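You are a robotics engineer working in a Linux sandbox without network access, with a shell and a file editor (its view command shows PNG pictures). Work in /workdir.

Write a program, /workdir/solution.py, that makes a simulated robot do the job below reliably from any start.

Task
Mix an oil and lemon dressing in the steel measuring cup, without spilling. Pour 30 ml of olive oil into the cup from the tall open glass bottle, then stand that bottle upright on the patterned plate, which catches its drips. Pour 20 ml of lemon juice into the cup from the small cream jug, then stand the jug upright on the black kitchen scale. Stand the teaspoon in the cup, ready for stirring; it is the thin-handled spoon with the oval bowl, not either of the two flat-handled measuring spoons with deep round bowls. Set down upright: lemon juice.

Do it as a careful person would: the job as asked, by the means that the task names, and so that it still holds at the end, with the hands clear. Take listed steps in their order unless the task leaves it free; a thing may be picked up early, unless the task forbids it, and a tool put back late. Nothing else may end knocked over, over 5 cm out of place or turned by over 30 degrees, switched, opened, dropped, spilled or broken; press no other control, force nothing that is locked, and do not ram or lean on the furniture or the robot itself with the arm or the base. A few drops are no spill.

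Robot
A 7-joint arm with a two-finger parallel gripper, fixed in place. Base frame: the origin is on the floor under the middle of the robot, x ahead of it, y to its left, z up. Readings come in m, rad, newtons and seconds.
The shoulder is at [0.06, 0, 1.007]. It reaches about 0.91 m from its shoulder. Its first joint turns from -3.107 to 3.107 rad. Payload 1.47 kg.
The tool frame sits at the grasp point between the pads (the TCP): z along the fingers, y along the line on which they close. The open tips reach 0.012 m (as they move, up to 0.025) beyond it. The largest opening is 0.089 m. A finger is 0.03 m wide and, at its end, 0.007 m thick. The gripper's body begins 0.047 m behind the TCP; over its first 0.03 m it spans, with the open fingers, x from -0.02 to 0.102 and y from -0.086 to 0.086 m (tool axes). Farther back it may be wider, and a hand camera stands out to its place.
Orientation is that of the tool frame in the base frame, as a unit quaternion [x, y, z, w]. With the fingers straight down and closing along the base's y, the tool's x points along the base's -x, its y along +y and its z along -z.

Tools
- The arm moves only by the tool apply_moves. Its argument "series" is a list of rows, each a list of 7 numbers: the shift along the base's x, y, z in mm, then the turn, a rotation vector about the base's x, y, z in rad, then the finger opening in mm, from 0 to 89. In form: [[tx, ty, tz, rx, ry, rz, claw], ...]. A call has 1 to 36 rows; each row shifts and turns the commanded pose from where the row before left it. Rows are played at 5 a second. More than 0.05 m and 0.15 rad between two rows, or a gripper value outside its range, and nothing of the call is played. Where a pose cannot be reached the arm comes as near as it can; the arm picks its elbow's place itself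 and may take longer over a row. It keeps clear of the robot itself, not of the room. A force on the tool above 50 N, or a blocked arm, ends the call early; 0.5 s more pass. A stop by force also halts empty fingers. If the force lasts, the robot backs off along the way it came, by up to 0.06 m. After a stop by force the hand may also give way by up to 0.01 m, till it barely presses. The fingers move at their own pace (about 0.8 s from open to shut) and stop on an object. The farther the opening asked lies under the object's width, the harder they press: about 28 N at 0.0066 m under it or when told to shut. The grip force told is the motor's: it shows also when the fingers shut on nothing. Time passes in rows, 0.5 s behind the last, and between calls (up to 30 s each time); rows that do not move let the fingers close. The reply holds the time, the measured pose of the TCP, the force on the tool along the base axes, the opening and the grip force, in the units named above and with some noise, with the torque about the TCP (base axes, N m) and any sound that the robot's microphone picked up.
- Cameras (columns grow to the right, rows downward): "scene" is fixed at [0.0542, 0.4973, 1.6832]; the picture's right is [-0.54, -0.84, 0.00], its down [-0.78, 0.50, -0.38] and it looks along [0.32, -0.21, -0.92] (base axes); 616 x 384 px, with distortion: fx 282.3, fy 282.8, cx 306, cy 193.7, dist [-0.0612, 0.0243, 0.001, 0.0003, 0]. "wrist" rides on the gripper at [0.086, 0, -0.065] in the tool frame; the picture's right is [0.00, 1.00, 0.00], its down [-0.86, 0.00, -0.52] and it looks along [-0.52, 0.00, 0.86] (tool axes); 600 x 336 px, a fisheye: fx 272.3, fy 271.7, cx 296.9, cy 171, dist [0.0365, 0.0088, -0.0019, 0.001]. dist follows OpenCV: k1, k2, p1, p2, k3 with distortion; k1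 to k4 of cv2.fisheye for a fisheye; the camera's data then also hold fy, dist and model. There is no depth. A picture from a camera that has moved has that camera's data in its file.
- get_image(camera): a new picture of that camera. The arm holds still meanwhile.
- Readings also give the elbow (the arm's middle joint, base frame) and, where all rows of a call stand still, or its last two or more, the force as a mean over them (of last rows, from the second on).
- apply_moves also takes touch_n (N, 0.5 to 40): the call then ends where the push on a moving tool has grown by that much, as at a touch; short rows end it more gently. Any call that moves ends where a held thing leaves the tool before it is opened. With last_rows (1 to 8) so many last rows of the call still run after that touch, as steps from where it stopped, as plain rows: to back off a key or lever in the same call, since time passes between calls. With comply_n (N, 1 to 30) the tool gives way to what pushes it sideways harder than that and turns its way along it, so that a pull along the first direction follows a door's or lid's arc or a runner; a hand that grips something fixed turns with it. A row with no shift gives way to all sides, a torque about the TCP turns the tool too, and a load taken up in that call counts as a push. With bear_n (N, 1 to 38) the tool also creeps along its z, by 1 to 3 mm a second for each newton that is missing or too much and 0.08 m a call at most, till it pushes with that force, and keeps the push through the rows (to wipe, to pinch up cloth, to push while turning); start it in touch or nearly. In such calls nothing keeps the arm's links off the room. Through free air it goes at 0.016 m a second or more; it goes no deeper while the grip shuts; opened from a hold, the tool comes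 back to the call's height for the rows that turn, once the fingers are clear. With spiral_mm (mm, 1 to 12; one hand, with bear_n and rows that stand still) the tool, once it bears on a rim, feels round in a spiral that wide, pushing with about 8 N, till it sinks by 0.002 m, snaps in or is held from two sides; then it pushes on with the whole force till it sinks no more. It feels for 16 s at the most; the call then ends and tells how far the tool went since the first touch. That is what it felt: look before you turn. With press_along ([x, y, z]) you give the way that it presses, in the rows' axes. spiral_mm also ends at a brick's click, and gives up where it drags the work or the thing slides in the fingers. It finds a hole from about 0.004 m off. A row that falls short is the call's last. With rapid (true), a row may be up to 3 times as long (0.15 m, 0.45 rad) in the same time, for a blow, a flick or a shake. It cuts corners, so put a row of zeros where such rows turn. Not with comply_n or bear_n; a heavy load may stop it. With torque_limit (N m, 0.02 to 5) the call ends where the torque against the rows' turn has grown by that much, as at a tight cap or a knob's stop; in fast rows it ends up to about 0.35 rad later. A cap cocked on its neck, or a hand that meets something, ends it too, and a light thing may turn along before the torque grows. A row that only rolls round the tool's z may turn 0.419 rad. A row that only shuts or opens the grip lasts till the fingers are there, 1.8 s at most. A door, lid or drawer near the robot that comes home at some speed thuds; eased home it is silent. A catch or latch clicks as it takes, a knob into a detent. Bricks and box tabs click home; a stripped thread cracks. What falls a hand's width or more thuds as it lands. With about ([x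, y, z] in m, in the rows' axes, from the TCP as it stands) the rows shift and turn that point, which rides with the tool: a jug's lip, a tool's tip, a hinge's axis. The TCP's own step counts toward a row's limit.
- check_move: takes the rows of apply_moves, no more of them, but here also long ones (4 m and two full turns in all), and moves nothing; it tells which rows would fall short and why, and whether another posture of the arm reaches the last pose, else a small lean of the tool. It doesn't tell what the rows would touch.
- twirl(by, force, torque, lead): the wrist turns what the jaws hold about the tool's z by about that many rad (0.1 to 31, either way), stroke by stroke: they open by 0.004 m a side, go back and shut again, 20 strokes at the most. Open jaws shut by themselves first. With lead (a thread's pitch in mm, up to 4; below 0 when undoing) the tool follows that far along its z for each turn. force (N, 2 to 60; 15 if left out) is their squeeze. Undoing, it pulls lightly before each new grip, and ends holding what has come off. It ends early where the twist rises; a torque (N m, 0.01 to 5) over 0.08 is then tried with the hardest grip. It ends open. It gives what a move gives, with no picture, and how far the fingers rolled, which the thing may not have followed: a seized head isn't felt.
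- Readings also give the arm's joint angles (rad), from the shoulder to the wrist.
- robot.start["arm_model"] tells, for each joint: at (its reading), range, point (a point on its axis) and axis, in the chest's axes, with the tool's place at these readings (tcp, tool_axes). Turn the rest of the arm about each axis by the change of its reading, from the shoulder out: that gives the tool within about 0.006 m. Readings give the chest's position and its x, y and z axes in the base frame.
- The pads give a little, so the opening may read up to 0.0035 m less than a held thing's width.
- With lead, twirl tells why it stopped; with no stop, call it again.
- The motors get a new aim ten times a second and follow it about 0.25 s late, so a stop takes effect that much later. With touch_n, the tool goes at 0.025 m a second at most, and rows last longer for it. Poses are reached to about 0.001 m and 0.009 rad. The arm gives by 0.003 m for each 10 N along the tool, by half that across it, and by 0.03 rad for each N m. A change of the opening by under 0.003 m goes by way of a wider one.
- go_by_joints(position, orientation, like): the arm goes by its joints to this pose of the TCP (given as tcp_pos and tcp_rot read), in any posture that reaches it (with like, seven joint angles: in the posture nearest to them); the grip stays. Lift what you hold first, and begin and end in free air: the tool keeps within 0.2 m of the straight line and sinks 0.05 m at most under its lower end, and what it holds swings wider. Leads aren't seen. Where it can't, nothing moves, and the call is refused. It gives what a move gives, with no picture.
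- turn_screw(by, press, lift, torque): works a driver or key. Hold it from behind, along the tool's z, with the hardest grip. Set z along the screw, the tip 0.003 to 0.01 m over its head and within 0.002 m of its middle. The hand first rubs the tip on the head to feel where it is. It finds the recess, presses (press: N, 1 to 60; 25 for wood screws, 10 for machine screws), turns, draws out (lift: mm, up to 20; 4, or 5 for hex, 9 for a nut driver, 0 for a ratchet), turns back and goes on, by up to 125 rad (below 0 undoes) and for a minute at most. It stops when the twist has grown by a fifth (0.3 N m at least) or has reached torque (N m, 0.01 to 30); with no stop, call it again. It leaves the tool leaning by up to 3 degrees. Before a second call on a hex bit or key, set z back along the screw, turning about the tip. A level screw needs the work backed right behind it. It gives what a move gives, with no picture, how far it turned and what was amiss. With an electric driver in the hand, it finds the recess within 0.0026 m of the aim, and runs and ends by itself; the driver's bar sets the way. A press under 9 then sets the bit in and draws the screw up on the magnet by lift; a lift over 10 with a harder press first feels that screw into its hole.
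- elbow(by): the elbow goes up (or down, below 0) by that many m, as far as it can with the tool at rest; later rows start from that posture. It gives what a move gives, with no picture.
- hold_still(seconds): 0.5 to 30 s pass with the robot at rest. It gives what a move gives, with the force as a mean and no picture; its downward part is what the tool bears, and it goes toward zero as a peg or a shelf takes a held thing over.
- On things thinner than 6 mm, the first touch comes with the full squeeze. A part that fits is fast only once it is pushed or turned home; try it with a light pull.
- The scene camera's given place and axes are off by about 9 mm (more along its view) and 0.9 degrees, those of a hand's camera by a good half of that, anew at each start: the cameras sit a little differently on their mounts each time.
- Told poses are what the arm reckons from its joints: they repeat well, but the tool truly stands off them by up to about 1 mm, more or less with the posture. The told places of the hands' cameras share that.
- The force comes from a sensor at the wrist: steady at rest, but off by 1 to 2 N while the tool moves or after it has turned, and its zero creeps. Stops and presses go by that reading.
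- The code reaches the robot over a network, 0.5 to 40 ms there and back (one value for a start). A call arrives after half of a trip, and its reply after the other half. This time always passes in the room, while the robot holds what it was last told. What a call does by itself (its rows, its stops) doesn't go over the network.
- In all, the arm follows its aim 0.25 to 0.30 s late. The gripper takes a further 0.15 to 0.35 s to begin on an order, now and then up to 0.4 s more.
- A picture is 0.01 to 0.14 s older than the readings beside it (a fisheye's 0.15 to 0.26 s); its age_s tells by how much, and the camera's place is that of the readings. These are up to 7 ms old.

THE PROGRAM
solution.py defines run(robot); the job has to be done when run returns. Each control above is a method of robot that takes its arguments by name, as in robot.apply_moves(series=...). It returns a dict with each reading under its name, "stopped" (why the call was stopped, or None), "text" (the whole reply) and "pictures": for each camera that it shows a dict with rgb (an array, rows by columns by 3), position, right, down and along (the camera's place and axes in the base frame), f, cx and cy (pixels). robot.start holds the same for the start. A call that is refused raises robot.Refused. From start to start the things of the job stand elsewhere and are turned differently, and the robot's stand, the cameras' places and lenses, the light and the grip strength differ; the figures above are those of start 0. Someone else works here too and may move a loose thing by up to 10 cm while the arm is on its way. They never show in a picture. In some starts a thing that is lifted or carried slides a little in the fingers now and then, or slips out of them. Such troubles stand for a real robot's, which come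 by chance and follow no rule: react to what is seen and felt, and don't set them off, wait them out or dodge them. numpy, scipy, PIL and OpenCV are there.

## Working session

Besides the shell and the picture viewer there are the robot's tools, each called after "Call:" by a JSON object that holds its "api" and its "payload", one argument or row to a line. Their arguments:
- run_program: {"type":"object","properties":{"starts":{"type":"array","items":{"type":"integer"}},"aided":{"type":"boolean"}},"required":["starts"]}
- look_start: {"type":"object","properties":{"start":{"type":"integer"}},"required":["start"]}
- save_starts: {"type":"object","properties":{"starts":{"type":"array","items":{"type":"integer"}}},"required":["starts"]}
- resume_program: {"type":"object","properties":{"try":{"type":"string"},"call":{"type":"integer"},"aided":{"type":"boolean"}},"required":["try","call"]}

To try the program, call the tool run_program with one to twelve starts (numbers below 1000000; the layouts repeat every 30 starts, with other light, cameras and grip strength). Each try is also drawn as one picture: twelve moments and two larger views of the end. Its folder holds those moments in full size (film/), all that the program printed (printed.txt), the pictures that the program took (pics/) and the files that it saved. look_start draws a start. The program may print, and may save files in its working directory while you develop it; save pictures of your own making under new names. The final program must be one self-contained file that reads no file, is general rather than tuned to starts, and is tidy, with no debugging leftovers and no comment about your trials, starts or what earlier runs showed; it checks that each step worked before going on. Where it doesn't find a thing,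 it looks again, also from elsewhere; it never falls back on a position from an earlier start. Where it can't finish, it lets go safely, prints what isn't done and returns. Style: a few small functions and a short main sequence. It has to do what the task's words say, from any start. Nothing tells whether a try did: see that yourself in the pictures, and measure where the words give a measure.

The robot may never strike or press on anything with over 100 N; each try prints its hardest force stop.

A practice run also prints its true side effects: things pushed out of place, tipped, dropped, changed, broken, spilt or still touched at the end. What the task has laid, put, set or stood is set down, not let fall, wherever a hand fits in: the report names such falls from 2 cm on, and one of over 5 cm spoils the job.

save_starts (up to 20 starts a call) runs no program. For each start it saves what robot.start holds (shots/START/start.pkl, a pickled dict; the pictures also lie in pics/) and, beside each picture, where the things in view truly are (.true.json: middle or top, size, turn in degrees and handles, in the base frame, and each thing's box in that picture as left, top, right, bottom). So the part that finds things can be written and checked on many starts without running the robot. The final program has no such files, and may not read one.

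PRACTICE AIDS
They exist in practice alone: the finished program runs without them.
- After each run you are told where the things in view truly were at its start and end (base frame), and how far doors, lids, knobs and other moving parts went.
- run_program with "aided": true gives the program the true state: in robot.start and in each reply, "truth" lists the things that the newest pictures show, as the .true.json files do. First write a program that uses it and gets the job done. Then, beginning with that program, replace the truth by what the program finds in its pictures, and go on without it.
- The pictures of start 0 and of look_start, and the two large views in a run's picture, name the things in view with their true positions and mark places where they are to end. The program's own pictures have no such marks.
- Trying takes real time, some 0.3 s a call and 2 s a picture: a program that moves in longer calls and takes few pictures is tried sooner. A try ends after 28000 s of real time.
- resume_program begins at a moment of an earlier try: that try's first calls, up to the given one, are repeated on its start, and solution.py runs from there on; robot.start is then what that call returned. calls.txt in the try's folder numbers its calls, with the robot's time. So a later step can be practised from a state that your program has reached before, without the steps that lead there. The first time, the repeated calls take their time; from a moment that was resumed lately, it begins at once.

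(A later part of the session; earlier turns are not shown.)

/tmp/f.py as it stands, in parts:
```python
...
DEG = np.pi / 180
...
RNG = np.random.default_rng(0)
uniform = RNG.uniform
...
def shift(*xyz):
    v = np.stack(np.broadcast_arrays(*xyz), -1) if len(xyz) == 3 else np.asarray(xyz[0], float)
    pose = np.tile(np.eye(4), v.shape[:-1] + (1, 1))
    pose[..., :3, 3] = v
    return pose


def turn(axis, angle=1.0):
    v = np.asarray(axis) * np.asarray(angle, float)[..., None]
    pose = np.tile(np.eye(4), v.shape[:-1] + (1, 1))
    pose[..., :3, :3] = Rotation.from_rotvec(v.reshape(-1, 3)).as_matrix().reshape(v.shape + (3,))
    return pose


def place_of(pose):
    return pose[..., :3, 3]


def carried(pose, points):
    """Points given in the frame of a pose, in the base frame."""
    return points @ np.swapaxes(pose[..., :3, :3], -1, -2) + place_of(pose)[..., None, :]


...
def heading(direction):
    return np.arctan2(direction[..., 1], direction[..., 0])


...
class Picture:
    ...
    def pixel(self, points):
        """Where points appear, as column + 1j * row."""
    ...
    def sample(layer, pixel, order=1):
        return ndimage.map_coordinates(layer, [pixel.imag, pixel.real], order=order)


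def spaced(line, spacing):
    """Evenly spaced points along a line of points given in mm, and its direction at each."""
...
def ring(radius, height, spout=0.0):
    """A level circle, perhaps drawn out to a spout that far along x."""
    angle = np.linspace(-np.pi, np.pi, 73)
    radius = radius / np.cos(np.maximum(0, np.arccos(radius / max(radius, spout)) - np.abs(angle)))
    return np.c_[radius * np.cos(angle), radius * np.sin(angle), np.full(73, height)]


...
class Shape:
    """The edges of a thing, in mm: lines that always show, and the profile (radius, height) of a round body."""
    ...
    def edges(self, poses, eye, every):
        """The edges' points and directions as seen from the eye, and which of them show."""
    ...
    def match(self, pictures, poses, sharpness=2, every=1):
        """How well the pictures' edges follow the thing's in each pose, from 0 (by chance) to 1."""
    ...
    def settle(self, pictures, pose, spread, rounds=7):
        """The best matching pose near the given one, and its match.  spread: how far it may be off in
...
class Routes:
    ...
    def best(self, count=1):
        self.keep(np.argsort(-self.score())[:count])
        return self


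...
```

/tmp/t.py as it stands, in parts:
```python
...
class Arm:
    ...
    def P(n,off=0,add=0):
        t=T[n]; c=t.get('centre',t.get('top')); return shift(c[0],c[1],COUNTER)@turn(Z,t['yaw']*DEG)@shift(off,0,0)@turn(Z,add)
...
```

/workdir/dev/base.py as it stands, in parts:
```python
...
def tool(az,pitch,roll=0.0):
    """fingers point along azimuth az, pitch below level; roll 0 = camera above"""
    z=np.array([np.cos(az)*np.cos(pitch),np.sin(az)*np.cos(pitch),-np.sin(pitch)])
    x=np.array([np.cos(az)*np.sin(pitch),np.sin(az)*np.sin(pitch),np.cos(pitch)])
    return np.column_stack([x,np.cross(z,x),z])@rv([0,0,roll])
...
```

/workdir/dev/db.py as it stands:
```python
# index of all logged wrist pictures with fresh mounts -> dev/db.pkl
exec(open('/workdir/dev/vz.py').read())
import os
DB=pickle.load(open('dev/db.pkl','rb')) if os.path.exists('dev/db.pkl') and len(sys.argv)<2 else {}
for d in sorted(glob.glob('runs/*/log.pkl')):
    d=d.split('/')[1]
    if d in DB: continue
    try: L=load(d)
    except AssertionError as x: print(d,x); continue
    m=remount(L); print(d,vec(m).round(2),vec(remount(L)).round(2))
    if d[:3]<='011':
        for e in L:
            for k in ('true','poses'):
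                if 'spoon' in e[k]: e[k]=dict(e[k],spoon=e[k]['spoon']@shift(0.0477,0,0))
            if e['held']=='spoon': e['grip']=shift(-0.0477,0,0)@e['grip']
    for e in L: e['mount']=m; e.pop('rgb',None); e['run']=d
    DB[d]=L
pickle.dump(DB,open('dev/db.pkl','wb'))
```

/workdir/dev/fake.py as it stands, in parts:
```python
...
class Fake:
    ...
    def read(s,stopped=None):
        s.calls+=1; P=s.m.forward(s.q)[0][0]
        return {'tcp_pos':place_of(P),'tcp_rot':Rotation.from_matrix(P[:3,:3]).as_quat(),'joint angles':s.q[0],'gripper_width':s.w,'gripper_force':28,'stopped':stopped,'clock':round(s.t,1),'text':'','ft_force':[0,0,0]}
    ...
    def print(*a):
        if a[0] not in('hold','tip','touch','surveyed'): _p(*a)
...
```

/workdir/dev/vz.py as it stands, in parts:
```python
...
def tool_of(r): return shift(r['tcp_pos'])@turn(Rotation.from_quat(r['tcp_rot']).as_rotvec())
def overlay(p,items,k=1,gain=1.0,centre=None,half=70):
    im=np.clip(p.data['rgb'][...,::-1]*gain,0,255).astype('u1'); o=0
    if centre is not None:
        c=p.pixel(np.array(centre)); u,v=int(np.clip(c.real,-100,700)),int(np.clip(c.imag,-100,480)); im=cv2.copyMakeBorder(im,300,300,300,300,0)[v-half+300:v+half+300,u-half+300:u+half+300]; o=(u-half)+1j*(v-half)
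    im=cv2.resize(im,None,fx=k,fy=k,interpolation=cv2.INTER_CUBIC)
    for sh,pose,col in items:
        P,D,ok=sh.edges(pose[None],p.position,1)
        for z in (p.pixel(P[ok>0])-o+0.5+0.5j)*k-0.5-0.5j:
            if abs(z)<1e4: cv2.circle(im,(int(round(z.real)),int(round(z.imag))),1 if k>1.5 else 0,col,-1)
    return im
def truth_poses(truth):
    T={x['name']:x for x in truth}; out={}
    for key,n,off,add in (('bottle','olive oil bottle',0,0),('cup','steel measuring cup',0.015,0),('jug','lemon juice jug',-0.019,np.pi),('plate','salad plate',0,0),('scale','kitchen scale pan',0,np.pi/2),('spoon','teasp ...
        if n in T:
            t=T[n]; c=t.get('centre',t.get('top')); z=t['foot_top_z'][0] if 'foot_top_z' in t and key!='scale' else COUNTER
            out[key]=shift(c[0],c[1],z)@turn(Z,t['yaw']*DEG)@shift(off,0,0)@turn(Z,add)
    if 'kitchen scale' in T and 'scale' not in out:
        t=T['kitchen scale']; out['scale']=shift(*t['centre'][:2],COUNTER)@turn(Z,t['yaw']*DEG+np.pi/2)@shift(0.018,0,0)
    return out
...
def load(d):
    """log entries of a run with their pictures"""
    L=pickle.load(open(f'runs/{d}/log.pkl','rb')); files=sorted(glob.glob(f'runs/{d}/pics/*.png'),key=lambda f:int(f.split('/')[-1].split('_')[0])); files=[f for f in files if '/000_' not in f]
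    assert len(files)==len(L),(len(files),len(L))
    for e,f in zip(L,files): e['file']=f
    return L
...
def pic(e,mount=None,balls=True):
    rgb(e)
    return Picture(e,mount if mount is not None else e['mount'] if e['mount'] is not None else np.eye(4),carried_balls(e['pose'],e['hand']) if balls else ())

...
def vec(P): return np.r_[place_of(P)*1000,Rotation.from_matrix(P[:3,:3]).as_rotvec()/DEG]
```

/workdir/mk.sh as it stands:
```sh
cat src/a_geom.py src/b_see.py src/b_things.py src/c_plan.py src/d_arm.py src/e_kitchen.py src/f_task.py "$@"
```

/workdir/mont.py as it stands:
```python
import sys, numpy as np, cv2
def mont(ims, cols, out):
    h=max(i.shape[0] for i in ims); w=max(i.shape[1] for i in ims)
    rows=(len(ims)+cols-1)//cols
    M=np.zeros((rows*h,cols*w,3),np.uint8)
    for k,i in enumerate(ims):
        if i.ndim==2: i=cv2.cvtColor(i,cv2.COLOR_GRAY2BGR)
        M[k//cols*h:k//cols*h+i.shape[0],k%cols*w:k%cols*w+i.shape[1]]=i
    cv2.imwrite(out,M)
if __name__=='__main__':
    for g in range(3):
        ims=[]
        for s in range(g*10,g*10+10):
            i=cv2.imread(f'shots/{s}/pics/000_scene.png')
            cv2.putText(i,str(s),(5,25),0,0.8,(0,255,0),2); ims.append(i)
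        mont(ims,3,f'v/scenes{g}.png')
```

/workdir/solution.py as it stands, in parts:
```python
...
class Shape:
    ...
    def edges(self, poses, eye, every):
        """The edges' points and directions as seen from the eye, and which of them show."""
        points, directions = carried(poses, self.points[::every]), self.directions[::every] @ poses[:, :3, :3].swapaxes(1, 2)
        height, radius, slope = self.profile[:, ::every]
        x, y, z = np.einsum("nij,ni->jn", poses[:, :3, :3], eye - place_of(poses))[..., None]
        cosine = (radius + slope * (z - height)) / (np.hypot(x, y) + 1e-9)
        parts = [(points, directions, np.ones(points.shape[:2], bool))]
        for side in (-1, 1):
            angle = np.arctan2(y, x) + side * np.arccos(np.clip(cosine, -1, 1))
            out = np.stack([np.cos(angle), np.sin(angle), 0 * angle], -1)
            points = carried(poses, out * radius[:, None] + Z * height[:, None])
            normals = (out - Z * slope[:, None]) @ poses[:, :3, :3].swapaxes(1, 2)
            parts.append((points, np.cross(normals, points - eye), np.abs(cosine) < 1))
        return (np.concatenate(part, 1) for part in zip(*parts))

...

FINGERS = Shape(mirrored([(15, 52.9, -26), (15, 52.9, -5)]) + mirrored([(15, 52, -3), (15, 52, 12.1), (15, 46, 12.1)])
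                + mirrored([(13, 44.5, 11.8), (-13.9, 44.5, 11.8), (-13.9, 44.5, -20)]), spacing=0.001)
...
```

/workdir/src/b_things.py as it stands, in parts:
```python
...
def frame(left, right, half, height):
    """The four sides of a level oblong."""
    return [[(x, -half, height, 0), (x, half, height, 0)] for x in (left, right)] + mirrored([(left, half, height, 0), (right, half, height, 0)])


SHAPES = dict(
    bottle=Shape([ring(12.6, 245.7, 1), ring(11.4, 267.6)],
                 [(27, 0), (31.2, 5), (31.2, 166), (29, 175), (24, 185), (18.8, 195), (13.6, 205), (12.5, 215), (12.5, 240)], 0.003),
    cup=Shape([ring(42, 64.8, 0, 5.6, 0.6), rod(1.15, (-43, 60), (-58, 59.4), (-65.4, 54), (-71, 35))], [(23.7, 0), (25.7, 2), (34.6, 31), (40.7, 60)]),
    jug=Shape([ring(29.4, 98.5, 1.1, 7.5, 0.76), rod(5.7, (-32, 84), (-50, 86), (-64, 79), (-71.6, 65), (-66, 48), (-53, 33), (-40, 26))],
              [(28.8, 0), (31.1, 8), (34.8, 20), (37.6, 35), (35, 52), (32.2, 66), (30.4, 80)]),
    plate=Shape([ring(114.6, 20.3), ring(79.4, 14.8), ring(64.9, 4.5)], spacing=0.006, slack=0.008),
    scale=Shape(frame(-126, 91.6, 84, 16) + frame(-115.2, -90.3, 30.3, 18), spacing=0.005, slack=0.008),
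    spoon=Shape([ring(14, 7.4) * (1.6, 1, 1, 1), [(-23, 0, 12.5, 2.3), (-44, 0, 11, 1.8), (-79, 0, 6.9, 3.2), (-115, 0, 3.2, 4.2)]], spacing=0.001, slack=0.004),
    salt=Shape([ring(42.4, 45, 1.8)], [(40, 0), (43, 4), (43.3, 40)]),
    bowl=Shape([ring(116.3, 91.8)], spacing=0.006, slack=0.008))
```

```bash
cd /workdir; python3 - <<'E'
s=open('src/b_see.py').read()
s=s.replace('''    """The outline of a thing, in mm: rods along lines, and the profile (radius, height) of a round body."""

    def __init__(self, lines, profile=None, spacing=0.002, slack=0.005):
        self.slack = slack
        self.rods, self.directions = (np.vstack(part) for part in zip(*(spaced(line, spacing) for line in lines)))
        self.profile = np.zeros((3, 0))
''','''    """The outline of a thing, in mm: rods along lines, the profile (radius, height) of a round body, and
    lines beside it that are bare of edges.  slack: how closely a search has to space its tries."""

    def __init__(self, lines, profile=None, bare=(), spacing=0.002, slack=0.005):
        parts = [spaced(line, spacing) for line in [*lines, *bare]]
        self.rods, self.directions = (np.vstack(part) for part in zip(*parts))
        self.signs = np.concatenate([np.full(len(rods), 1 if k < len(lines) else -1) for k, (rods, _) in enumerate(parts)])
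        self.profile, self.slack = np.zeros((3, 0)), slack
''')
s=s.replace('''"""The outline's points and directions as seen from the eye, and which of them show."""''','''"""The outline's points and directions as seen from the eye, and how each of them counts."""''')
s=s.replace("parts = [(points, directions, np.ones(points.shape[:2], bool))]","parts = [(points, directions, np.broadcast_to(self.signs[::every], points.shape[:2]))]")
s=s.replace("count[part] += (shows & picture.sample(picture.shown, pixel, 0)).sum(1)","count[part] += ((shows > 0) & picture.sample(picture.shown, pixel, 0)).sum(1)")
s=s.replace("0.5 * (len(self.rods) + self.profile.shape[1]) / every * len(pictures) ** 0.7","0.5 * ((self.signs > 0).sum() + self.profile.shape[1]) / every * len(pictures) ** 0.6")
a=s.index("    def search("); b=s.index("        for keep, copies, spin")
s=s[:a]+'''    def search(self, pictures, origin, low, high, avoid=()):
        """The best matching upright pose, and its match.  It lies between two corners (x, y) in the
        frame of the origin, and outside the cylinders to avoid."""
        slack = self.slack
        x, y = np.mgrid[low[0]:high[0]:slack, low[1]:high[1]:slack].reshape(2, -1)
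        x, y = np.tile([x, y], 1 + 15000 // len(x))
        poses = origin @ shift(x, y, 0) @ turn(Z, uniform(-np.pi, np.pi, len(x)))
        for x, y, radius, top in avoid:
            poses = poses[(norm(place_of(poses)[:, :2] - (x, y), axis=1) > radius) | (origin[2, 3] > top - 0.02)]
'''+s[b:]
open('src/b_see.py','w').write(s)
s=open('src/b_things.py').read()
s=s.replace("(-115, 0, 3.2, 4.2)]], spacing=0.001, slack=0.004)","(-115, 0, 3.2, 4.2)]],\n                bare=[[(45, 0, 0, 2), (28, 0, 0, 2)], [(-25, 0, 0, 13), (-110, 0, 0, 14)], [(20, 0, 0, 23), (-20, 0, 0, 23)]], spacing=0.001, slack=0.004)")
open('src/b_things.py','w').write(s)
s=open('dev/vz.py').read().replace("p.pixel(P[ok])","p.pixel(P[ok>0])"); open('dev/vz.py','w').write(s)
E
cat > dev/t_id.py <<'E'
exec(open('/workdir/dev/vz.py').read())
DB=pickle.load(open('dev/db.pkl','rb')); RAD=dict(scale=.09,bowl=.13,plate=.0,salt=.07,jug=.06,cup=.06,bottle=.04,spoon=0)
for d in sys.argv[1:]:
    L=DB[d]; n=[e['tag'] for e in L].index('pour/take') if 'pour/take' in [e['tag'] for e in L] else 6; P=[pic(e) for e in L[:5]]; T=dict(L[6]['true']); 
    for e in L:
        for n,p in e['true'].items(): T.setdefault(n,p)
    T['bowl']=T['scale']@shift(-0.203,-0.47,0); out=[]; av=[]; F={}
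    for n in RAD:
        sh=SHAPES[n]; t=time.time()
        pose,m=sh.search(P,shift(0,0,.9),(-.1,-1),(1.05,1)) if n=='scale' else sh.search(P,F['scale'],(-.68,-.65),(.1,.5),av)
        F[n]=pose; av.append((*pose[:2,3],RAD[n],1.0)); v=vec(inv(T[n])@pose) if n in T else np.zeros(6)+999
        out.append('%s %.2f %s%.0fmm %s'%(n,m,'!!' if norm(v[:3])>9 else '',norm(v[:3]),'%.0fd'%v[5] if n in('cup','jug','scale','spoon') else ''))
    print(d,' | '.join(out),flush=True)
E
export OMP_NUM_THREADS=1; time (python3 dev/t_id.py 009_start{2,3,4,5,11,13} 010_start0 > /tmp/1.txt 2>&1 & python3 dev/t_id.py 009_start{7,9,10,22,15,27} 010_start1; wait); cat /tmp/1.txt
```

```text
Traceback (most recent call last):
  File "/workdir/dev/t_id.py", line 1, in <module>
    exec(open('/workdir/dev/vz.py').read())
    ~~~~^^^^^^^^^^^^^^^^^^^^^^^^^^^^^^^^^^^
  File "<string>", line 3, in <module>
  File "<string>", line 14, in <module>
  File "<string>", line 67, in __init__
TypeError: Value after * must be an iterable, not floatTraceback (most recent call last):
  File "/workdir/dev/t_id.py", line 1, in <module>
    exec(open('/workdir/dev/vz.py').read())
    ~~~~^^^^^^^^^^^^^^^^^^^^^^^^^^^^^^^^^^^
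  File "<string>", line 3, in <module>
  File "<string>", line 14, in <module>
  File "<string>", line 67, in __init__
TypeError: Value after * must be an iterable, not float

real	0m0.930s
user	0m1.222s
sys	0m0.116s
```

```bash
cd /workdir; sed -i 's/(12.5, 240)\], 0.003)/(12.5, 240)], spacing=0.003)/' src/b_things.py; export OMP_NUM_THREADS=1; time (python3 dev/t_id.py 009_start{2,3,4,5,11,13} 010_start0 > /tmp/1.txt 2>&1 & python3 dev/t_id.py 009_start{7,9,10,22,15,27} 010_start1; wait); cat /tmp/1.txt
```

```text
009_start7 scale 0.56 3mm 0d | bowl 0.65 2mm  | plate 0.45 4mm  | salt 0.45 3mm  | jug 0.34 3mm -0d | cup 0.30 3mm 2d | bottle 0.56 3mm  | spoon 0.32 !!534mm -134d
009_start9 scale 0.67 0mm -0d | bowl 0.63 1mm  | plate 0.62 2mm  | salt 0.39 1mm  | jug 0.43 2mm 1d | cup 0.53 1mm 166d | bottle 0.39 3mm  | spoon 0.36 !!716mm 104d
009_start10 scale 0.63 6mm 0d | bowl 0.61 6mm  | plate 0.52 6mm  | salt 0.40 !!474mm  | jug 0.28 5mm 161d | cup 0.22 !!780mm 15d | bottle 0.45 5mm  | spoon 0.37 6mm 0d
009_start22 scale 0.64 4mm -0d | bowl 0.64 3mm  | plate 0.57 2mm  | salt 0.35 4mm  | jug 0.46 5mm 68d | cup 0.42 3mm -140d | bottle 0.41 1mm  | spoon 0.36 3mm -1d
009_start15 scale 0.55 6mm -0d | bowl 0.52 6mm  | plate 0.39 7mm  | salt 0.38 6mm  | jug 0.30 7mm -4d | cup 0.34 4mm 3d | bottle 0.31 1mm  | spoon 0.36 !!325mm -101d
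009_start27 scale 0.50 !!34mm 180d | bowl 0.18 !!1044mm  | plate 0.18 !!441mm  | salt 0.38 5mm  | jug 0.16 !!1055mm 92d | cup 0.20 !!729mm -149d | bottle 0.28 !!490mm  | spoon 0.39 5mm 1d
010_start1 scale 0.63 3mm 0d | bowl 0.62 2mm  | plate 0.51 2mm  | salt 0.41 3mm  | jug 0.21 !!531mm -37d | cup 0.51 0mm 3d | bottle 0.31 1mm  | spoon 0.47 3mm 1d
009_start2 scale 0.61 1mm -0d | bowl 0.61 1mm  | plate 0.52 1mm  | salt 0.39 1mm  | jug 0.37 3mm -1d | cup 0.50 3mm 3d | bottle 0.49 2mm  | spoon 0.39 !!366mm -12d
009_start3 scale 0.59 4mm 0d | bowl 0.51 2mm  | plate 0.55 3mm  | salt 0.36 4mm  | jug 0.47 3mm 1d | cup 0.49 2mm 0d | bottle 0.24 !!740mm  | spoon 0.45 3mm 1d
009_start4 scale 0.54 4mm -0d | bowl 0.58 2mm  | plate 0.50 4mm  | salt 0.33 !!467mm  | jug 0.38 3mm 2d | cup 0.28 !!189mm 119d | bottle 0.37 3mm  | spoon 0.36 !!676mm 124d
009_start5 scale 0.69 2mm 0d | bowl 0.65 2mm  | plate 0.58 1mm  | salt 0.41 1mm  | jug 0.38 1mm 0d | cup 0.41 1mm -2d | bottle 0.46 1mm  | spoon 0.45 3mm 0d
009_start11 scale 0.55 2mm 0d | bowl 0.62 2mm  | plate 0.52 2mm  | salt 0.38 3mm  | jug 0.45 3mm 120d | cup 0.47 0mm 154d | bottle 0.38 2mm  | spoon 0.43 1mm -1d
009_start13 scale 0.41 6mm 0d | bowl 0.43 5mm  | plate 0.32 6mm  | salt 0.41 !!378mm  | jug 0.37 4mm -1d | cup 0.16 !!550mm 52d | bottle 0.36 3mm  | spoon 0.28 !!596mm 3d
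010_start0 scale 0.51 2mm -0d | bowl 0.44 1mm  | plate 0.43 3mm  | salt 0.32 3mm  | jug 0.44 5mm -1d | cup 0.43 3mm -2d | bottle 0.29 5mm  | spoon 0.33 !!790mm 1d
real	2m8.847s
user	4m8.943s
sys	0m1.648s
```

```bash
cd /workdir; python3 - <<'E'
s=open('src/b_see.py').read()
s=s.replace('''    lines beside it that are bare of edges.  slack: how closely a search has to space its tries."""

    def __init__(self, lines, profile=None, bare=(), spacing=0.002, slack=0.005):''','''    lines beside it that are bare of edges.  A search first tries its core, in so many turns, every slack m."""

    def __init__(self, lines, profile=None, bare=(), spacing=0.002, slack=0.005, core=None, turns=1):''')
s=s.replace("self.profile, self.slack = np.zeros((3, 0)), slack","self.profile, self.slack, self.core, self.turns = np.zeros((3, 0)), slack, core or self, turns")
a=s.index("        slack = self.slack\n"); b=s.index("FINGERS = ")
s=s[:a]+'''        def best(shape, poses, count, slack, by_turn=1):
            poses = poses[np.argsort(-shape.match(pictures, poses, slack, 5))]
            cells = np.c_[place_of(poses) / (2 * self.slack), by_turn * 2 * heading(poses[:, :3, 0])].round()
            return poses[np.sort(np.unique(cells, axis=0, return_index=True)[1])[:count]]

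        slack = min(self.slack, np.sqrt(np.prod(np.subtract(high, low)) / 8000))
        x, y, spin = np.mgrid[low[0]:high[0]:slack, low[1]:high[1]:slack, :self.turns].reshape(3, -1)
        poses = origin @ shift(x, y, 0) @ turn(Z, (spin + uniform(0, 1, len(x))) * np.pi / self.turns)
        for x, y, radius, top in avoid:
            poses = poses[(norm(place_of(poses)[:, :2] - (x, y), axis=1) > radius) | (origin[2, 3] > top - 0.02)]
        poses = best(self.core, poses, 150, slack, 0)[:, None] @ turn(Z, np.arange(0, 360, 5) * DEG)
        for count, slack in ((100, slack), (25, 0.5 * slack)):
            jitter = RNG.normal(0, 0.7, (50, 3)) * (slack, slack, 15 * slack)
            poses = best(self, poses.reshape(-1, 4, 4), count, slack)[:, None] @ shift(jitter * (1, 1, 0)) @ turn(Z, jitter[:, 2])
        fits = [self.settle(pictures, pose, [0.002, 0.002, 0, 0, 0, 0.04], rounds=8) for pose in best(self, poses.reshape(-1, 4, 4), 4, slack / 2)]
        return max(fits, key=lambda fit: fit[1])


'''+s[b:]
open('src/b_see.py','w').write(s)
s=open('src/b_things.py').read()
s=s.replace("spacing=0.001, slack=0.004)","spacing=0.001, slack=0.004,\n                core=Shape([ring(17, 7)], bare=[ring(34, 0)], spacing=0.0015))")
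s=s.replace("scale=Shape(frame(-126, 91.6, 84, 16) + frame(-115.2, -90.3, 30.3, 18), spacing=0.005, slack=0.008)","scale=Shape(frame(-108.8, 108.8, 84, 16) + frame(-97.8, -72.9, 30.3, 18), spacing=0.005, slack=0.012, turns=8)")
open('src/b_things.py','w').write(s)
for f in ('dev/vz.py','dev/log.py'):
    s=open(f).read()
    s=s.replace("@turn(Z,add)\n","@turn(Z,add)@shift(-0.0177*(key=='scale'),0,0)\n").replace("@turn(Z,t['yaw']*DEG+np.pi/2)@shift(0.018,0,0)","@turn(Z,t['yaw']*DEG+np.pi/2)")
    open(f,'w').write(s)
s=open('dev/db.py').read()
s=s.replace("                if 'spoon' in e[k]","                if 'scale' in e[k]: e[k]=dict(e[k],scale=e[k]['scale']@shift(-0.0177,0,0))\n                if 'spoon' in e[k]")
open('dev/db.py','w').write(s)
E
python3 dev/db.py new >/dev/null
cat > dev/t_id.py <<'E'
exec(open('/workdir/dev/vz.py').read())
DB=pickle.load(open('dev/db.pkl','rb')); RAD=dict(scale=.09,bowl=.13,plate=.0,jug=.06,cup=.06,salt=.07,bottle=.04,spoon=0)
for d in sys.argv[1:]:
    L=DB[d]; n=[e['tag']=='survey' and e['cam']=='wrist' for e in L].index(False); P=[pic(e) for e in L[:n]]; T=dict(L[n]['true']); 
    for e in L:
        for n,p in e['true'].items(): T.setdefault(n,p)
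    T['bowl']=T['scale']@shift(-0.185,-0.47,0); out=[]; av=[]; F={}; t=time.time()
    for n in RAD:
        sh=SHAPES[n]
        pose,m=sh.search(P,shift(0,0,.9),(-.1,-1),(1.05,1)) if n=='scale' else sh.search(P,F['scale'],(-.66,-.65),(.12,.5),av)
        F[n]=pose; av.append((*pose[:2,3],RAD[n],1.0)); v=vec(inv(T[n])@pose) if n in T else np.zeros(6)+999
        out.append('%s %.2f %s%.0fmm %s'%(n,m,'!!(%.2f)'%sh.settle(P,T[n],[.003,.003,0,0,0,.03])[1] if 999>norm(v[:3])>9 else '',norm(v[:3]),'%.0fd'%v[5] if n in('cup','jug','scale','spoon') else ''))
    print(d,' | '.join(out),'%.0fs'%(time.time()-t),flush=True)
E
export OMP_NUM_THREADS=1; time (python3 dev/t_id.py 009_start{2,3,4,5,11,13} 010_start0 > /tmp/1.txt 2>&1 & python3 dev/t_id.py 009_start{7,9,10,22,15,27} 010_start1; wait); cat /tmp/1.txt
```

```text
009_start7 scale 0.56 3mm 0d | bowl 0.65 2mm  | plate 0.45 4mm  | jug 0.34 3mm -0d | cup 0.30 3mm 2d | salt 0.44 3mm  | bottle 0.56 3mm  | spoon 0.37 4mm -0d 14s
009_start9 scale 0.67 0mm -0d | bowl 0.63 1mm  | plate 0.62 2mm  | jug 0.43 2mm 0d | cup 0.53 1mm 170d | salt 0.39 1mm  | bottle 0.40 2mm  | spoon 0.37 1mm -0d 15s
009_start10 scale 0.63 6mm 0d | bowl 0.61 6mm  | plate 0.52 6mm  | jug 0.30 6mm -8d | cup 0.49 2mm -4d | salt 0.39 8mm  | bottle 0.45 5mm  | spoon 0.37 6mm 0d 16s
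009_start22 scale 0.64 3mm -0d | bowl 0.64 3mm  | plate 0.57 2mm  | jug 0.46 5mm 69d | cup 0.42 3mm -148d | salt 0.35 5mm  | bottle 0.41 1mm  | spoon 0.34 !!(0.36)633mm -67d 19s
009_start15 scale 0.55 6mm -0d | bowl 0.52 6mm  | plate 0.39 7mm  | jug 0.30 7mm -4d | cup 0.34 4mm 3d | salt 0.38 6mm  | bottle 0.31 1mm  | spoon 0.30 !!(0.29)418mm 88d 19s
009_start27 scale 0.57 5mm -0d | bowl 0.67 5mm  | plate 0.54 3mm  | jug 0.36 3mm -1d | cup 0.53 1mm 2d | salt 0.38 6mm  | bottle 0.27 5mm  | spoon 0.28 !!(0.39)461mm 2d 20s
010_start1 scale 0.64 3mm 0d | bowl 0.62 2mm  | plate 0.51 2mm  | jug 0.22 !!(0.13)530mm -36d | cup 0.51 0mm 3d | salt 0.41 3mm  | bottle 0.31 1mm  | spoon 0.47 3mm 1d 20s
009_start2 scale 0.62 1mm -0d | bowl 0.61 1mm  | plate 0.52 1mm  | jug 0.37 3mm -1d | cup 0.50 3mm 4d | salt 0.39 1mm  | bottle 0.49 2mm  | spoon 0.39 0mm 1d 16s
009_start3 scale 0.59 4mm 0d | bowl 0.52 2mm  | plate 0.55 3mm  | jug 0.47 3mm 1d | cup 0.49 2mm 0d | salt 0.36 4mm  | bottle 0.14 !!(0.09)529mm  | spoon 0.30 !!(0.45)280mm -35d 15s
009_start4 scale 0.54 5mm 0d | bowl 0.58 2mm  | plate 0.50 4mm  | jug 0.38 3mm 1d | cup 0.46 2mm 4d | salt 0.31 6mm  | bottle 0.37 3mm  | spoon 0.31 !!(0.35)344mm -144d 15s
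009_start5 scale 0.69 1mm 0d | bowl 0.65 2mm  | plate 0.58 1mm  | jug 0.38 1mm 0d | cup 0.41 1mm 0d | salt 0.41 2mm  | bottle 0.46 1mm  | spoon 0.25 !!(0.45)591mm 20d 19s
009_start11 scale 0.55 2mm 0d | bowl 0.62 2mm  | plate 0.52 2mm  | jug 0.46 4mm 1d | cup 0.47 0mm 161d | salt 0.38 2mm  | bottle 0.38 2mm  | spoon 0.28 !!(0.43)436mm -139d 18s
009_start13 scale 0.41 6mm 0d | bowl 0.43 5mm  | plate 0.32 6mm  | jug 0.37 4mm -1d | cup 0.40 3mm -3d | salt 0.32 2mm  | bottle 0.36 3mm  | spoon 0.25 !!(0.20)399mm -168d 21s
010_start0 scale 0.52 6mm -0d | bowl 0.44 1mm  | plate 0.43 3mm  | jug 0.44 5mm 0d | cup 0.43 3mm -2d | salt 0.32 2mm  | bottle 0.29 6mm  | spoon 0.32 !!(0.29)287mm -89d 19s
real	2m5.979s
user	4m9.434s
sys	0m0.481s
```

```bash
cd /workdir; python3 - <<'E'
s=open('src/b_see.py').read()
s=s.replace("total[part] -= (shows * (found * way.conj() / (way + 1e-12)).real).sum(1)","total[part] -= np.where(shows < 0, np.abs(found), shows * (found * way.conj() / (way + 1e-12)).real).sum(1)")
open('src/b_see.py','w').write(s)
E
cat > /tmp/a.py <<'E'
exec(open('/workdir/dev/vz.py').read())
DB=pickle.load(open('dev/db.pkl','rb')); ims=[]; sh=SHAPES['spoon']
for d in ['009_start%d'%k for k in (22,15,27,3,4,5,11,13)]+['010_start0']:
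    L=DB[d]; P=[pic(e) for e in L[:5]]; T=L[6]['true']
    pose,m=sh.search(P,T['scale'],(-.66,-.65),(.12,.5)); p2,m2=sh.settle(P,T['spoon'],[.003,.003,0,0,0,.03])
    x,y=np.mgrid[-.66:.12:.004,-.65:.5:.004].reshape(2,-1); G=T['scale']@shift(x,y,0); c=sh.core.match(P,G,.004,5); near=norm(place_of(G)-place_of(p2),axis=1)<.006
    print(d,round(m,2),round(m2,2),norm(vec(inv(p2)@pose)[:3]).round(),'core',c[near].max().round(2),c.max().round(2),(c>c[near].max()).sum(),[round(sh.settle([p],p2,[.003,.003,0,0,0,.03])[1],2) for p in P])
    b=max(P,key=lambda p:sh.match([p],p2[None])[0]); ims.append(overlay(b,[],3,1,place_of(p2@shift(-.04,0,0)),50))
    b.data=dict(b.data,rgb=np.dstack([np.abs(b.edges[0])*255]*3)); ims.append(overlay(b,[(sh,p2,(0,255,0))],3,1,place_of(p2@shift(-.04,0,0)),50))
mont(ims,6,'v/s.png')
E
python3 /tmp/a.py
```

```text
009_start22 0.08 0.28 685.0 core -0.1 0.03 11964 [np.float64(0.38), np.float64(0.38), np.float64(0.43), np.float64(0.11), np.float64(0.0)]
009_start15 0.14 0.22 534.0 core -0.12 0.02 22058 [np.float64(0.41), np.float64(0.34), np.float64(0.38), np.float64(0.28), np.float64(0.0)]
009_start27 0.06 0.36 353.0 core 0.01 0.04 9 [np.float64(0.0), np.float64(0.39), np.float64(0.41), np.float64(0.5), np.float64(0.4)]
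009_start3 0.41 0.41 1.0 core 0.0 0.05 24 [np.float64(0.45), np.float64(0.52), np.float64(0.5), np.float64(0.41), np.float64(0.0)]
009_start4 0.31 0.31 0.0 core 0.02 0.06 3 [np.float64(0.36), np.float64(0.38), np.float64(0.53), np.float64(0.46), np.float64(0.0)]
009_start5 0.38 0.38 0.0 core 0.04 0.04 0 [np.float64(0.41), np.float64(0.46), np.float64(0.39), np.float64(0.22), np.float64(0.0)]
009_start11 0.12 0.35 572.0 core -0.03 0.0 3116 [np.float64(0.5), np.float64(0.56), np.float64(0.38), np.float64(0.27), np.float64(0.0)]
009_start13 0.09 0.16 569.0 core -0.03 0.01 4052 [np.float64(0.0), np.float64(0.29), np.float64(0.46), np.float64(0.44), np.float64(0.43)]
010_start0 0.1 0.24 730.0 core -0.07 0.02 10273 [np.float64(0.34), np.float64(0.38), np.float64(0.45), np.float64(0.4), np.float64(0.0)]
```

View /workdir/v/s.png

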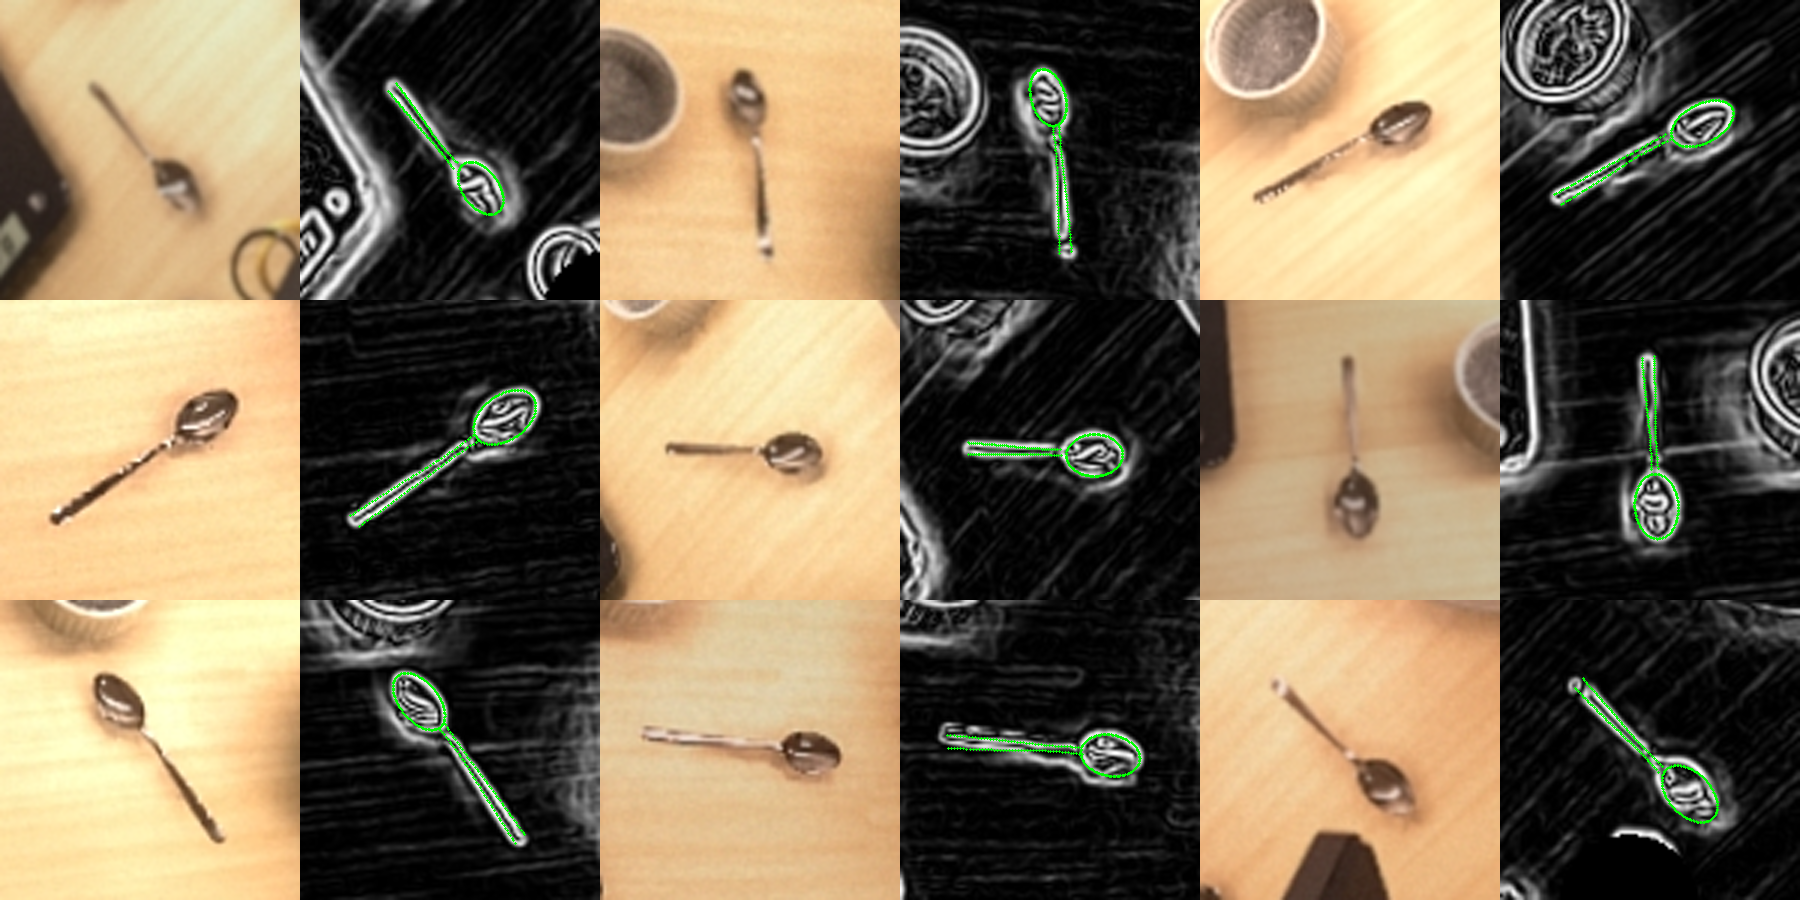

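```bash
cd /workdir; python3 - <<'E'
s=open('src/b_things.py').read()
s=s.replace("core=Shape([ring(17, 7)], bare=[ring(34, 0)], spacing=0.0015))","core=Shape([ring(17, 7)], spacing=0.0012))")
s+='''

def aiming(pictures, poses):
    """The turn of the wrist camera about the fingertips that makes all pictures agree on where these things are."""
    tips, rows = np.array([0, 0.035, 0.1]), [np.eye(3, 4 + 2 * len(poses)) * 0.05]
    for k, (name, pose) in enumerate(poses.items()):
        for picture in pictures:
            seen, match = SHAPES[name].settle([picture], pose, [0.004, 0.004, 0, 0, 0, 0.015], rounds=9)
            ray = place_of(seen) - picture.position
            moves = np.cross(picture.axes.T, ray - picture.axes @ tips)
            moves -= ray * moves[:, 2:] / ray[2]
            row = np.c_[-moves[:, :2].T, np.eye(2, 2 * len(poses), 2 * k), place_of(seen)[:2] - place_of(pose)[:2]]
            rows.append(row * (match > 0.35) * (ray[2] / norm(ray)) ** 2)
    rows = np.vstack(rows)
    return shift(tips) @ turn(np.linalg.lstsq(rows[:, :-1], rows[:, -1], rcond=None)[0][:3]) @ shift(-tips)
'''
open('src/b_things.py','w').write(s)
s=open('dev/t_id.py').read()
s=s.replace("P=[pic(e) for e in L[:n]];","V=L[:n]; P=[pic(e) for e in V];")
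s=s.replace("        F[n]=pose;","        F[n]=pose\n        if n=='plate':\n            a=aiming(P,F); P=[pic(e,e['mount']@a) for e in V]; out.append('aim %s'%vec(a)[3:].round(2)); pose,m=sh.settle(P,pose,[.004,.004,0,0,0,0])\n       ")
open('dev/t_id.py','w').write(s)
E
export OMP_NUM_THREADS=1; time (python3 dev/t_id.py 009_start{2,3,4,5,11,13} 010_start0 > /tmp/1.txt 2>&1 & python3 dev/t_id.py 009_start{7,9,10,22,15,27} 010_start1; wait); cat /tmp/1.txt
```

```text
009_start7 scale 0.56 3mm 0d | bowl 0.65 2mm  | aim [-0.27 -0.1   0.16] | plate 0.49 3mm  | jug 0.33 1mm 0d | cup 0.28 !!(0.30)431mm -114d | salt 0.34 !!(0.43)454mm  | bottle 0.54 2mm  | spoon 0.33 2mm 0d 26s
009_start9 scale 0.67 0mm -0d | bowl 0.63 2mm  | aim [-0.21  0.09 -0.04] | plate 0.63 0mm  | jug 0.43 0mm 1d | cup 0.54 2mm 169d | salt 0.40 1mm  | bottle 0.38 4mm  | spoon 0.31 2mm -0d 23s
009_start10 scale 0.63 6mm 0d | bowl 0.61 6mm  | aim [-0.37  0.23  0.22] | plate 0.56 3mm  | jug 0.30 5mm -9d | cup 0.49 1mm -4d | salt 0.41 5mm  | bottle 0.44 2mm  | spoon 0.30 2mm -1d 24s
009_start22 scale 0.64 3mm -0d | bowl 0.64 3mm  | aim [-0.02  0.07 -0.18] | plate 0.58 2mm  | jug 0.47 4mm 69d | cup 0.42 3mm -149d | salt 0.35 5mm  | bottle 0.43 1mm  | spoon 0.30 3mm -0d 21s
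009_start15 scale 0.55 6mm -0d | bowl 0.52 6mm  | aim [-0.76  0.11 -0.17] | plate 0.50 1mm  | jug 0.29 3mm -3d | cup 0.40 0mm 3d | salt 0.40 4mm  | bottle 0.28 1mm  | spoon 0.28 1mm -0d 23s
009_start27 scale 0.57 5mm -0d | bowl 0.67 5mm  | aim [-0.18 -0.37 -0.48] | plate 0.59 1mm  | jug 0.36 1mm 1d | cup 0.54 1mm 5d | salt 0.38 1mm  | bottle 0.26 !!(0.24)663mm  | spoon 0.39 1mm 1d 23s
010_start1 scale 0.64 3mm 0d | bowl 0.62 2mm  | aim [-0.18  0.    0.15] | plate 0.52 3mm  | jug 0.21 !!(0.14)530mm -37d | cup 0.50 1mm 2d | salt 0.42 3mm  | bottle 0.32 2mm  | spoon 0.35 3mm 0d 25s
009_start2 scale 0.62 1mm -0d | bowl 0.61 1mm  | aim [-0.34 -0.18 -0.21] | plate 0.55 4mm  | jug 0.36 3mm -1d | cup 0.47 1mm 4d | salt 0.39 5mm  | bottle 0.50 2mm  | spoon 0.34 3mm 1d 28s
009_start3 scale 0.59 4mm 0d | bowl 0.52 2mm  | aim [-0.33  0.22 -0.03] | plate 0.57 2mm  | jug 0.47 3mm 1d | cup 0.50 0mm 1d | salt 0.39 3mm  | bottle 0.23 !!(0.09)733mm  | spoon 0.38 2mm 1d 23s
009_start4 scale 0.54 4mm 0d | bowl 0.58 2mm  | aim [-0.3   0.22 -0.22] | plate 0.55 3mm  | jug 0.38 2mm 1d | cup 0.46 1mm 3d | salt 0.36 4mm  | bottle 0.39 3mm  | spoon 0.39 4mm 1d 22s
009_start5 scale 0.69 1mm 0d | bowl 0.65 2mm  | aim [-0.11  0.06  0.02] | plate 0.58 1mm  | jug 0.38 1mm 0d | cup 0.41 2mm 1d | salt 0.41 1mm  | bottle 0.46 0mm  | spoon 0.37 1mm 0d 21s
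009_start11 scale 0.55 2mm 0d | bowl 0.62 2mm  | aim [-0.16  0.1  -0.12] | plate 0.53 1mm  | jug 0.46 4mm 1d | cup 0.48 1mm 161d | salt 0.38 2mm  | bottle 0.34 1mm  | spoon 0.38 1mm -1d 21s
009_start13 scale 0.41 6mm 0d | bowl 0.43 5mm  | aim [-0.5  -0.65 -0.04] | plate 0.54 3mm  | jug 0.45 4mm -0d | cup 0.40 2mm -1d | salt 0.42 4mm  | bottle 0.35 2mm  | spoon 0.37 3mm 1d 23s
010_start0 scale 0.52 6mm -0d | bowl 0.45 1mm  | aim [-0.13  0.29 -0.45] | plate 0.53 1mm  | jug 0.48 2mm 2d | cup 0.45 1mm -4d | salt 0.36 2mm  | bottle 0.31 1mm  | spoon 0.35 2mm -0d 23s
real	2m47.592s
user	5m19.975s
sys	0m0.791s
```

```bash
cd /workdir; python3 - <<'E'
s=open('src/b_see.py').read()
s=s.replace('''    def settle(self, pictures, pose, spread, about=(0, 0, 0), rounds=12):
        """The best matching pose near the given one, and its match.  spread: how far it may be off along
        its own x, y and z and in its turns round them, which go about a point of it."""
        mean, scatter, weights = np.zeros(6), np.diag(spread), np.linspace(2, 0, 12) / 12
''','''    def settle(self, pictures, pose, spread, frame=None, rounds=12):
        """The best matching pose near the given one, and its match.  spread: how far it may be off along
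        x, y and z and in its turns about them, in the given frame or else its own."""
        mean, scatter, weights = np.zeros(6), np.diag(spread), np.linspace(2, 0, 12) / 12
        frame = pose if frame is None else frame
''').replace("poses = pose @ shift(change[:, :3] + about) @ turn(change[:, 3:]) @ shift(-np.array(about))","poses = frame @ shift(change[:, :3]) @ turn(change[:, 3:]) @ inv(frame) @ pose")
open('src/b_see.py','w').write(s)
E
cat > dev/t_ih.py <<'E'
exec(open('/workdir/dev/vz.py').read())
DB=pickle.load(open('dev/db.pkl','rb')); name=sys.argv[1]
N=dict(bottle='olive oil bottle',jug='lemon juice jug',spoon='teaspoon'); C=dict(bottle=(0,0,0.134),jug=(-0.019,0,0.05),spoon=(-0.0477,0,0.007))
SP=dict(jug=[.004,.002,.003,.03,.06,.05],bottle=[.006,.0007,.003,.005,.06,.008],spoon=[.004,.001,.003,.02,.08,.02])
ims=[]
for d in sys.argv[2:]:
    g=None; print(d)
    for e in DB[d]:
        if e['held']!=name or e['cam']!='wrist' or 'turn_jug' in e['tag']: continue
        T=[t for t in e['truth'] if t['name']==N[name]]; tool=tool_of(e['read'])
        if g is None: g=e['grip']
        p=pic(e,balls=False); t=time.time()
        R=[SHAPES[name].settle([p],shift(0,0,-dz)@tool@inv(g),SP[name],tool,18) for dz in ((0,0,.02,.04) if name=='bottle' else (0,0))]
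        P,m=max(R,key=lambda r:r[1]); g=inv(P)@tool
        print('  %-22s m %s'%(e['tag'][-22:],np.round([r[1] for r in R],2)),'rel',vec(inv(tool)@P@e['grip']).round(1) if name!='bottle' else vec(inv(tool)@P@turn(Z,heading(g[:3,2])-heading(e['grip'][:3,2]))@e['grip']).round(1),'rep %.1fmm %.1fd'%(norm(vec(inv(R[0][0])@R[1][0])[:3]),norm(vec(inv(R[0][0])@R[1][0])[3:])),end=' ')
        print('err',((carried(P,np.array([C[name]]))[0]-T[0]['centre'])*1000).round(0),'tilt %.1f'%(np.arccos(P[2,2])/DEG),T[0]['tilt']) if T else print()
        ims.append(overlay(p,[(SHAPES[name],P,(0,255,0))],.7))
mont(ims[:28],4,'v/s.png')
E
python3 dev/t_ih.py jug 011_start{1,7,15,27}
```

```text
011_start1
  pour/take              m [0.28 0.29] rel [ 0.7  1.2  0.1  0.5 -1.9 -2.3] rep 0.6mm 0.6d err [-3.  0.  1.] tilt 2.7 0
  pour/take/check_hold   m [0.26 0.23] rel [ 1.3  0.9 -0.2 -0.1 -2.2 -1.9] rep 1.0mm 0.8d err [-3.  0.  2.] tilt 2.9 0
  pour/find_again        m [0.33 0.34] rel [ 2.1  1.2  0.2 -0.3 -2.4 -2. ] rep 1.4mm 0.8d err [-2.  1.  2.] tilt 10.9 8
  pour/dose              m [0.37 0.34] rel [ 1.9  0.3 -0.7  0.1 -2.5 -3.3] rep 1.0mm 1.6d err [ 1. -0.  3.] tilt 50.4 47
  pour/dose              m [0.35 0.43] rel [ 2.4 -0.  -0.4  1.  -0.9 -1.6] rep 5.1mm 3.4d err [ 1. -1.  2.] tilt 48.5 47
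  pour/dose              m [0.41 0.41] rel [ 2.9  0.  -1.1  1.  -1.2 -1.9] rep 1.6mm 1.3d err [2. 1. 3.] tilt 48.6 47
  pour/dose              m [0.36 0.33] rel [ 0.5 -0.9 -2.3  1.  -7.6 -0.8] rep 10.7mm 6.5d err [2. 3. 2.] tilt 48.3 47
  pour/dose              m [0.36 0.37] rel [ 0.6 -0.4 -1.8  1.  -6.6 -1.1] rep 1.2mm 0.7d err [1. 2. 2.] tilt 48.7 47
  set_down/find_again    m [0.29 0.3 ] rel [ 1.9  0.3 -2.5  1.1 -4.  -1.8] rep 1.0mm 0.7d err [-2.  1.  3.] tilt 22.5 18
  set_down               m [0.28 0.31] rel [ 1.9  0.  -2.   1.2 -2.2 -1.9] rep 2.6mm 1.9d err [-3.  1.  2.] tilt 2.4 0
011_start7
  pour/take              m [0.25 0.25] rel [ 0.3  0.4 -0.8 -2.4 -3.4 -0.3] rep 1.8mm 1.1d err [ 1. -0.  1.] tilt 3.4 0
  pour/take/check_hold   m [0.27 0.25] rel [-2.4  1.1  0.7 -3.9 -0.9  3.4] rep 1.6mm 0.7d err [0. 1. 2.] tilt 1.8 4
  pour/find_again        m [0.28 0.29] rel [-2.5  1.8  1.2 -4.9 -1.3  0.6] rep 3.1mm 1.9d err [ 1. -0.  1.] tilt 14.0 15
  pour/dose              m [0.37 0.39] rel [-3.4  1.6  3.6 -3.  -1.5  2.5] rep 3.2mm 2.2d err [ 2.  0. -1.] tilt 48.3 50
  pour/dose              m [0.34 0.29] rel [-5.5  2.1  3.9 -4.7 -6.6  3. ] rep 6.6mm 4.3d err [ 0. -0. -2.] tilt 50.3 52
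  pour/dose              m [0.35 0.32] rel [-5.2  2.1  2.4 -5.7 -7.8  3.4] rep 4.1mm 2.4d err [ 0. -1. -1.] tilt 50.8 52
  pour/dose              m [0.34 0.34] rel [-5.7  2.5  2.9 -6.5 -6.5  2.8] rep 2.0mm 1.4d err [ 0. -0. -2.] tilt 49.4 52
  pour/dose              m [0.33 0.31] rel [-6.4  3.1  6.5 -7.3 -5.7  2.9] rep 2.3mm 1.7d err [ 3.  0. -4.] tilt 48.9 54
  set_down/find_again    m [0.28 0.29] rel [-7.6  2.8  8.9 -6.3 -1.4  3. ] rep 1.9mm 1.8d err [ 5. -2. -4.] tilt 16.5 24
  set_down               m [0.3  0.31] rel [-7.1  2.9  7.6 -6.8 -3.   3.2] rep 4.0mm 2.5d err [ 5. -3. -1.] tilt 3.0 10
011_start15
  pour/take              m [0.34 0.34] rel [ 1.3 -0.7 -0.5  0.5  1.6  0.4] rep 0.6mm 0.3d err [ 0. -0.  1.] tilt 1.8 0
  pour/take/check_hold   m [0.29 0.26] rel [ 0.8 -0.9 -1.   1.4  0.4  0.6] rep 1.5mm 0.8d err [-1.  0.  1.] tilt 1.4 0
  pour/find_again        m [0.31 0.29] rel [-3.8 -1.1  1.3  2.9 -1.3  0.8] rep 0.9mm 0.6d err [ 1. -1.  0.] tilt 18.5 20
  pour/dose              m [0.39 0.37] rel [-4.6 -2.1  2.9  1.7 -1.1  0.1] rep 3.9mm 2.1d err [-1. -2. -1.] tilt 40.0 44
  pour/dose              m [0.33 0.36] rel [-7.8 -2.2  6.5 -0.6 -1.  -0.8] rep 3.9mm 2.2d err [-4. -3. -3.] tilt 41.9 46
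  pour/dose              m [0.34 0.34] rel [-9.1  0.2 11.3 -1.8 -0.6 -0. ] rep 5.9mm 3.0d err [-10.  -3.  -4.] tilt 41.7 46
  pour/dose              m [0.37 0.36] rel [-8.6 -0.1 12.3 -0.2  2.6  0.9] rep 2.8mm 3.6d err [-11.  -5.  -5.] tilt 40.2 46
  pour/dose              m [0.39 0.37] rel [-9.9 -0.2 12.3 -0.2 -0.7  0.3] rep 1.6mm 0.9d err [-11.  -4.  -5.] tilt 40.6 47
  set_down/find_again    m [0.33 0.31] rel [-9.6 -0.  14.  -0.5 -0.2  1.8] rep 0.7mm 1.2d err [  1. -11.  -9.] tilt 9.5 21
  set_down               m [0.34 0.31] rel [-9.4 -0.  12.5 -0.3 -1.   1.3] rep 1.9mm 1.3d err [ 7. -8. -7.] tilt 1.6 12
011_start27
  pour/take              m [0.36 0.34] rel [ 1.3 -0.  -1.4  0.7 -0.3  0.2] rep 1.6mm 1.5d err [-1. -0.  1.] tilt 0.4 0
  pour/take/check_hold   m [0.35 0.35] rel [ 1.4 -0.8 -1.5  1.  -1.   0.4] rep 1.6mm 1.1d err [ 0. -0.  2.] tilt 1.2 0
  pour/find_again        m [0.27 0.28] rel [ 2.8  1.4 -2.3  0.1 -1.6 -2.4] rep 4.1mm 2.6d err [-3. -1.  3.] tilt 8.3 10
  pour/dose              m [0.4  0.38] rel [ 1.9  0.4  0.5 -0.  -1.6 -0.7] rep 3.3mm 1.8d err [-0. -1.  2.] tilt 46.8 46
  pour/dose              m [0.37 0.41] rel [-1.   3.   2.4 -1.  -1.5 -1.5] rep 4.0mm 2.3d err [-4. -2.  1.] tilt 47.8 46
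  pour/dose              m [0.37 0.4 ] rel [-1.3  3.   2.6 -1.2 -1.8 -1.6] rep 3.7mm 2.5d err [-5. -2.  2.] tilt 47.8 45
  pour/dose              m [0.44 0.39] rel [-6.3 -1.5  7.9 -2.3  0.5 -0.9] rep 4.2mm 3.0d err [-1. -6. -3.] tilt 47.2 50
  pour/dose              m [0.43 0.43] rel [-6.7 -1.7  8.6 -3.6  1.  -0.5] rep 0.6mm 1.4d err [-1. -7. -3.] tilt 47.3 50
  set_down/find_again    m [0.37 0.36] rel [-10.7   1.1  14.4  -0.4  -2.2   0.1] rep 9.5mm 4.2d err [ -1. -11. -10.] tilt 11.4 23
  set_down               m [0.37 0.36] rel [-10.3  -0.1  16.3  -0.3   0.7   0. ] rep 0.7mm 0.4d err [  4. -15.  -9.] tilt 0.9 14
```

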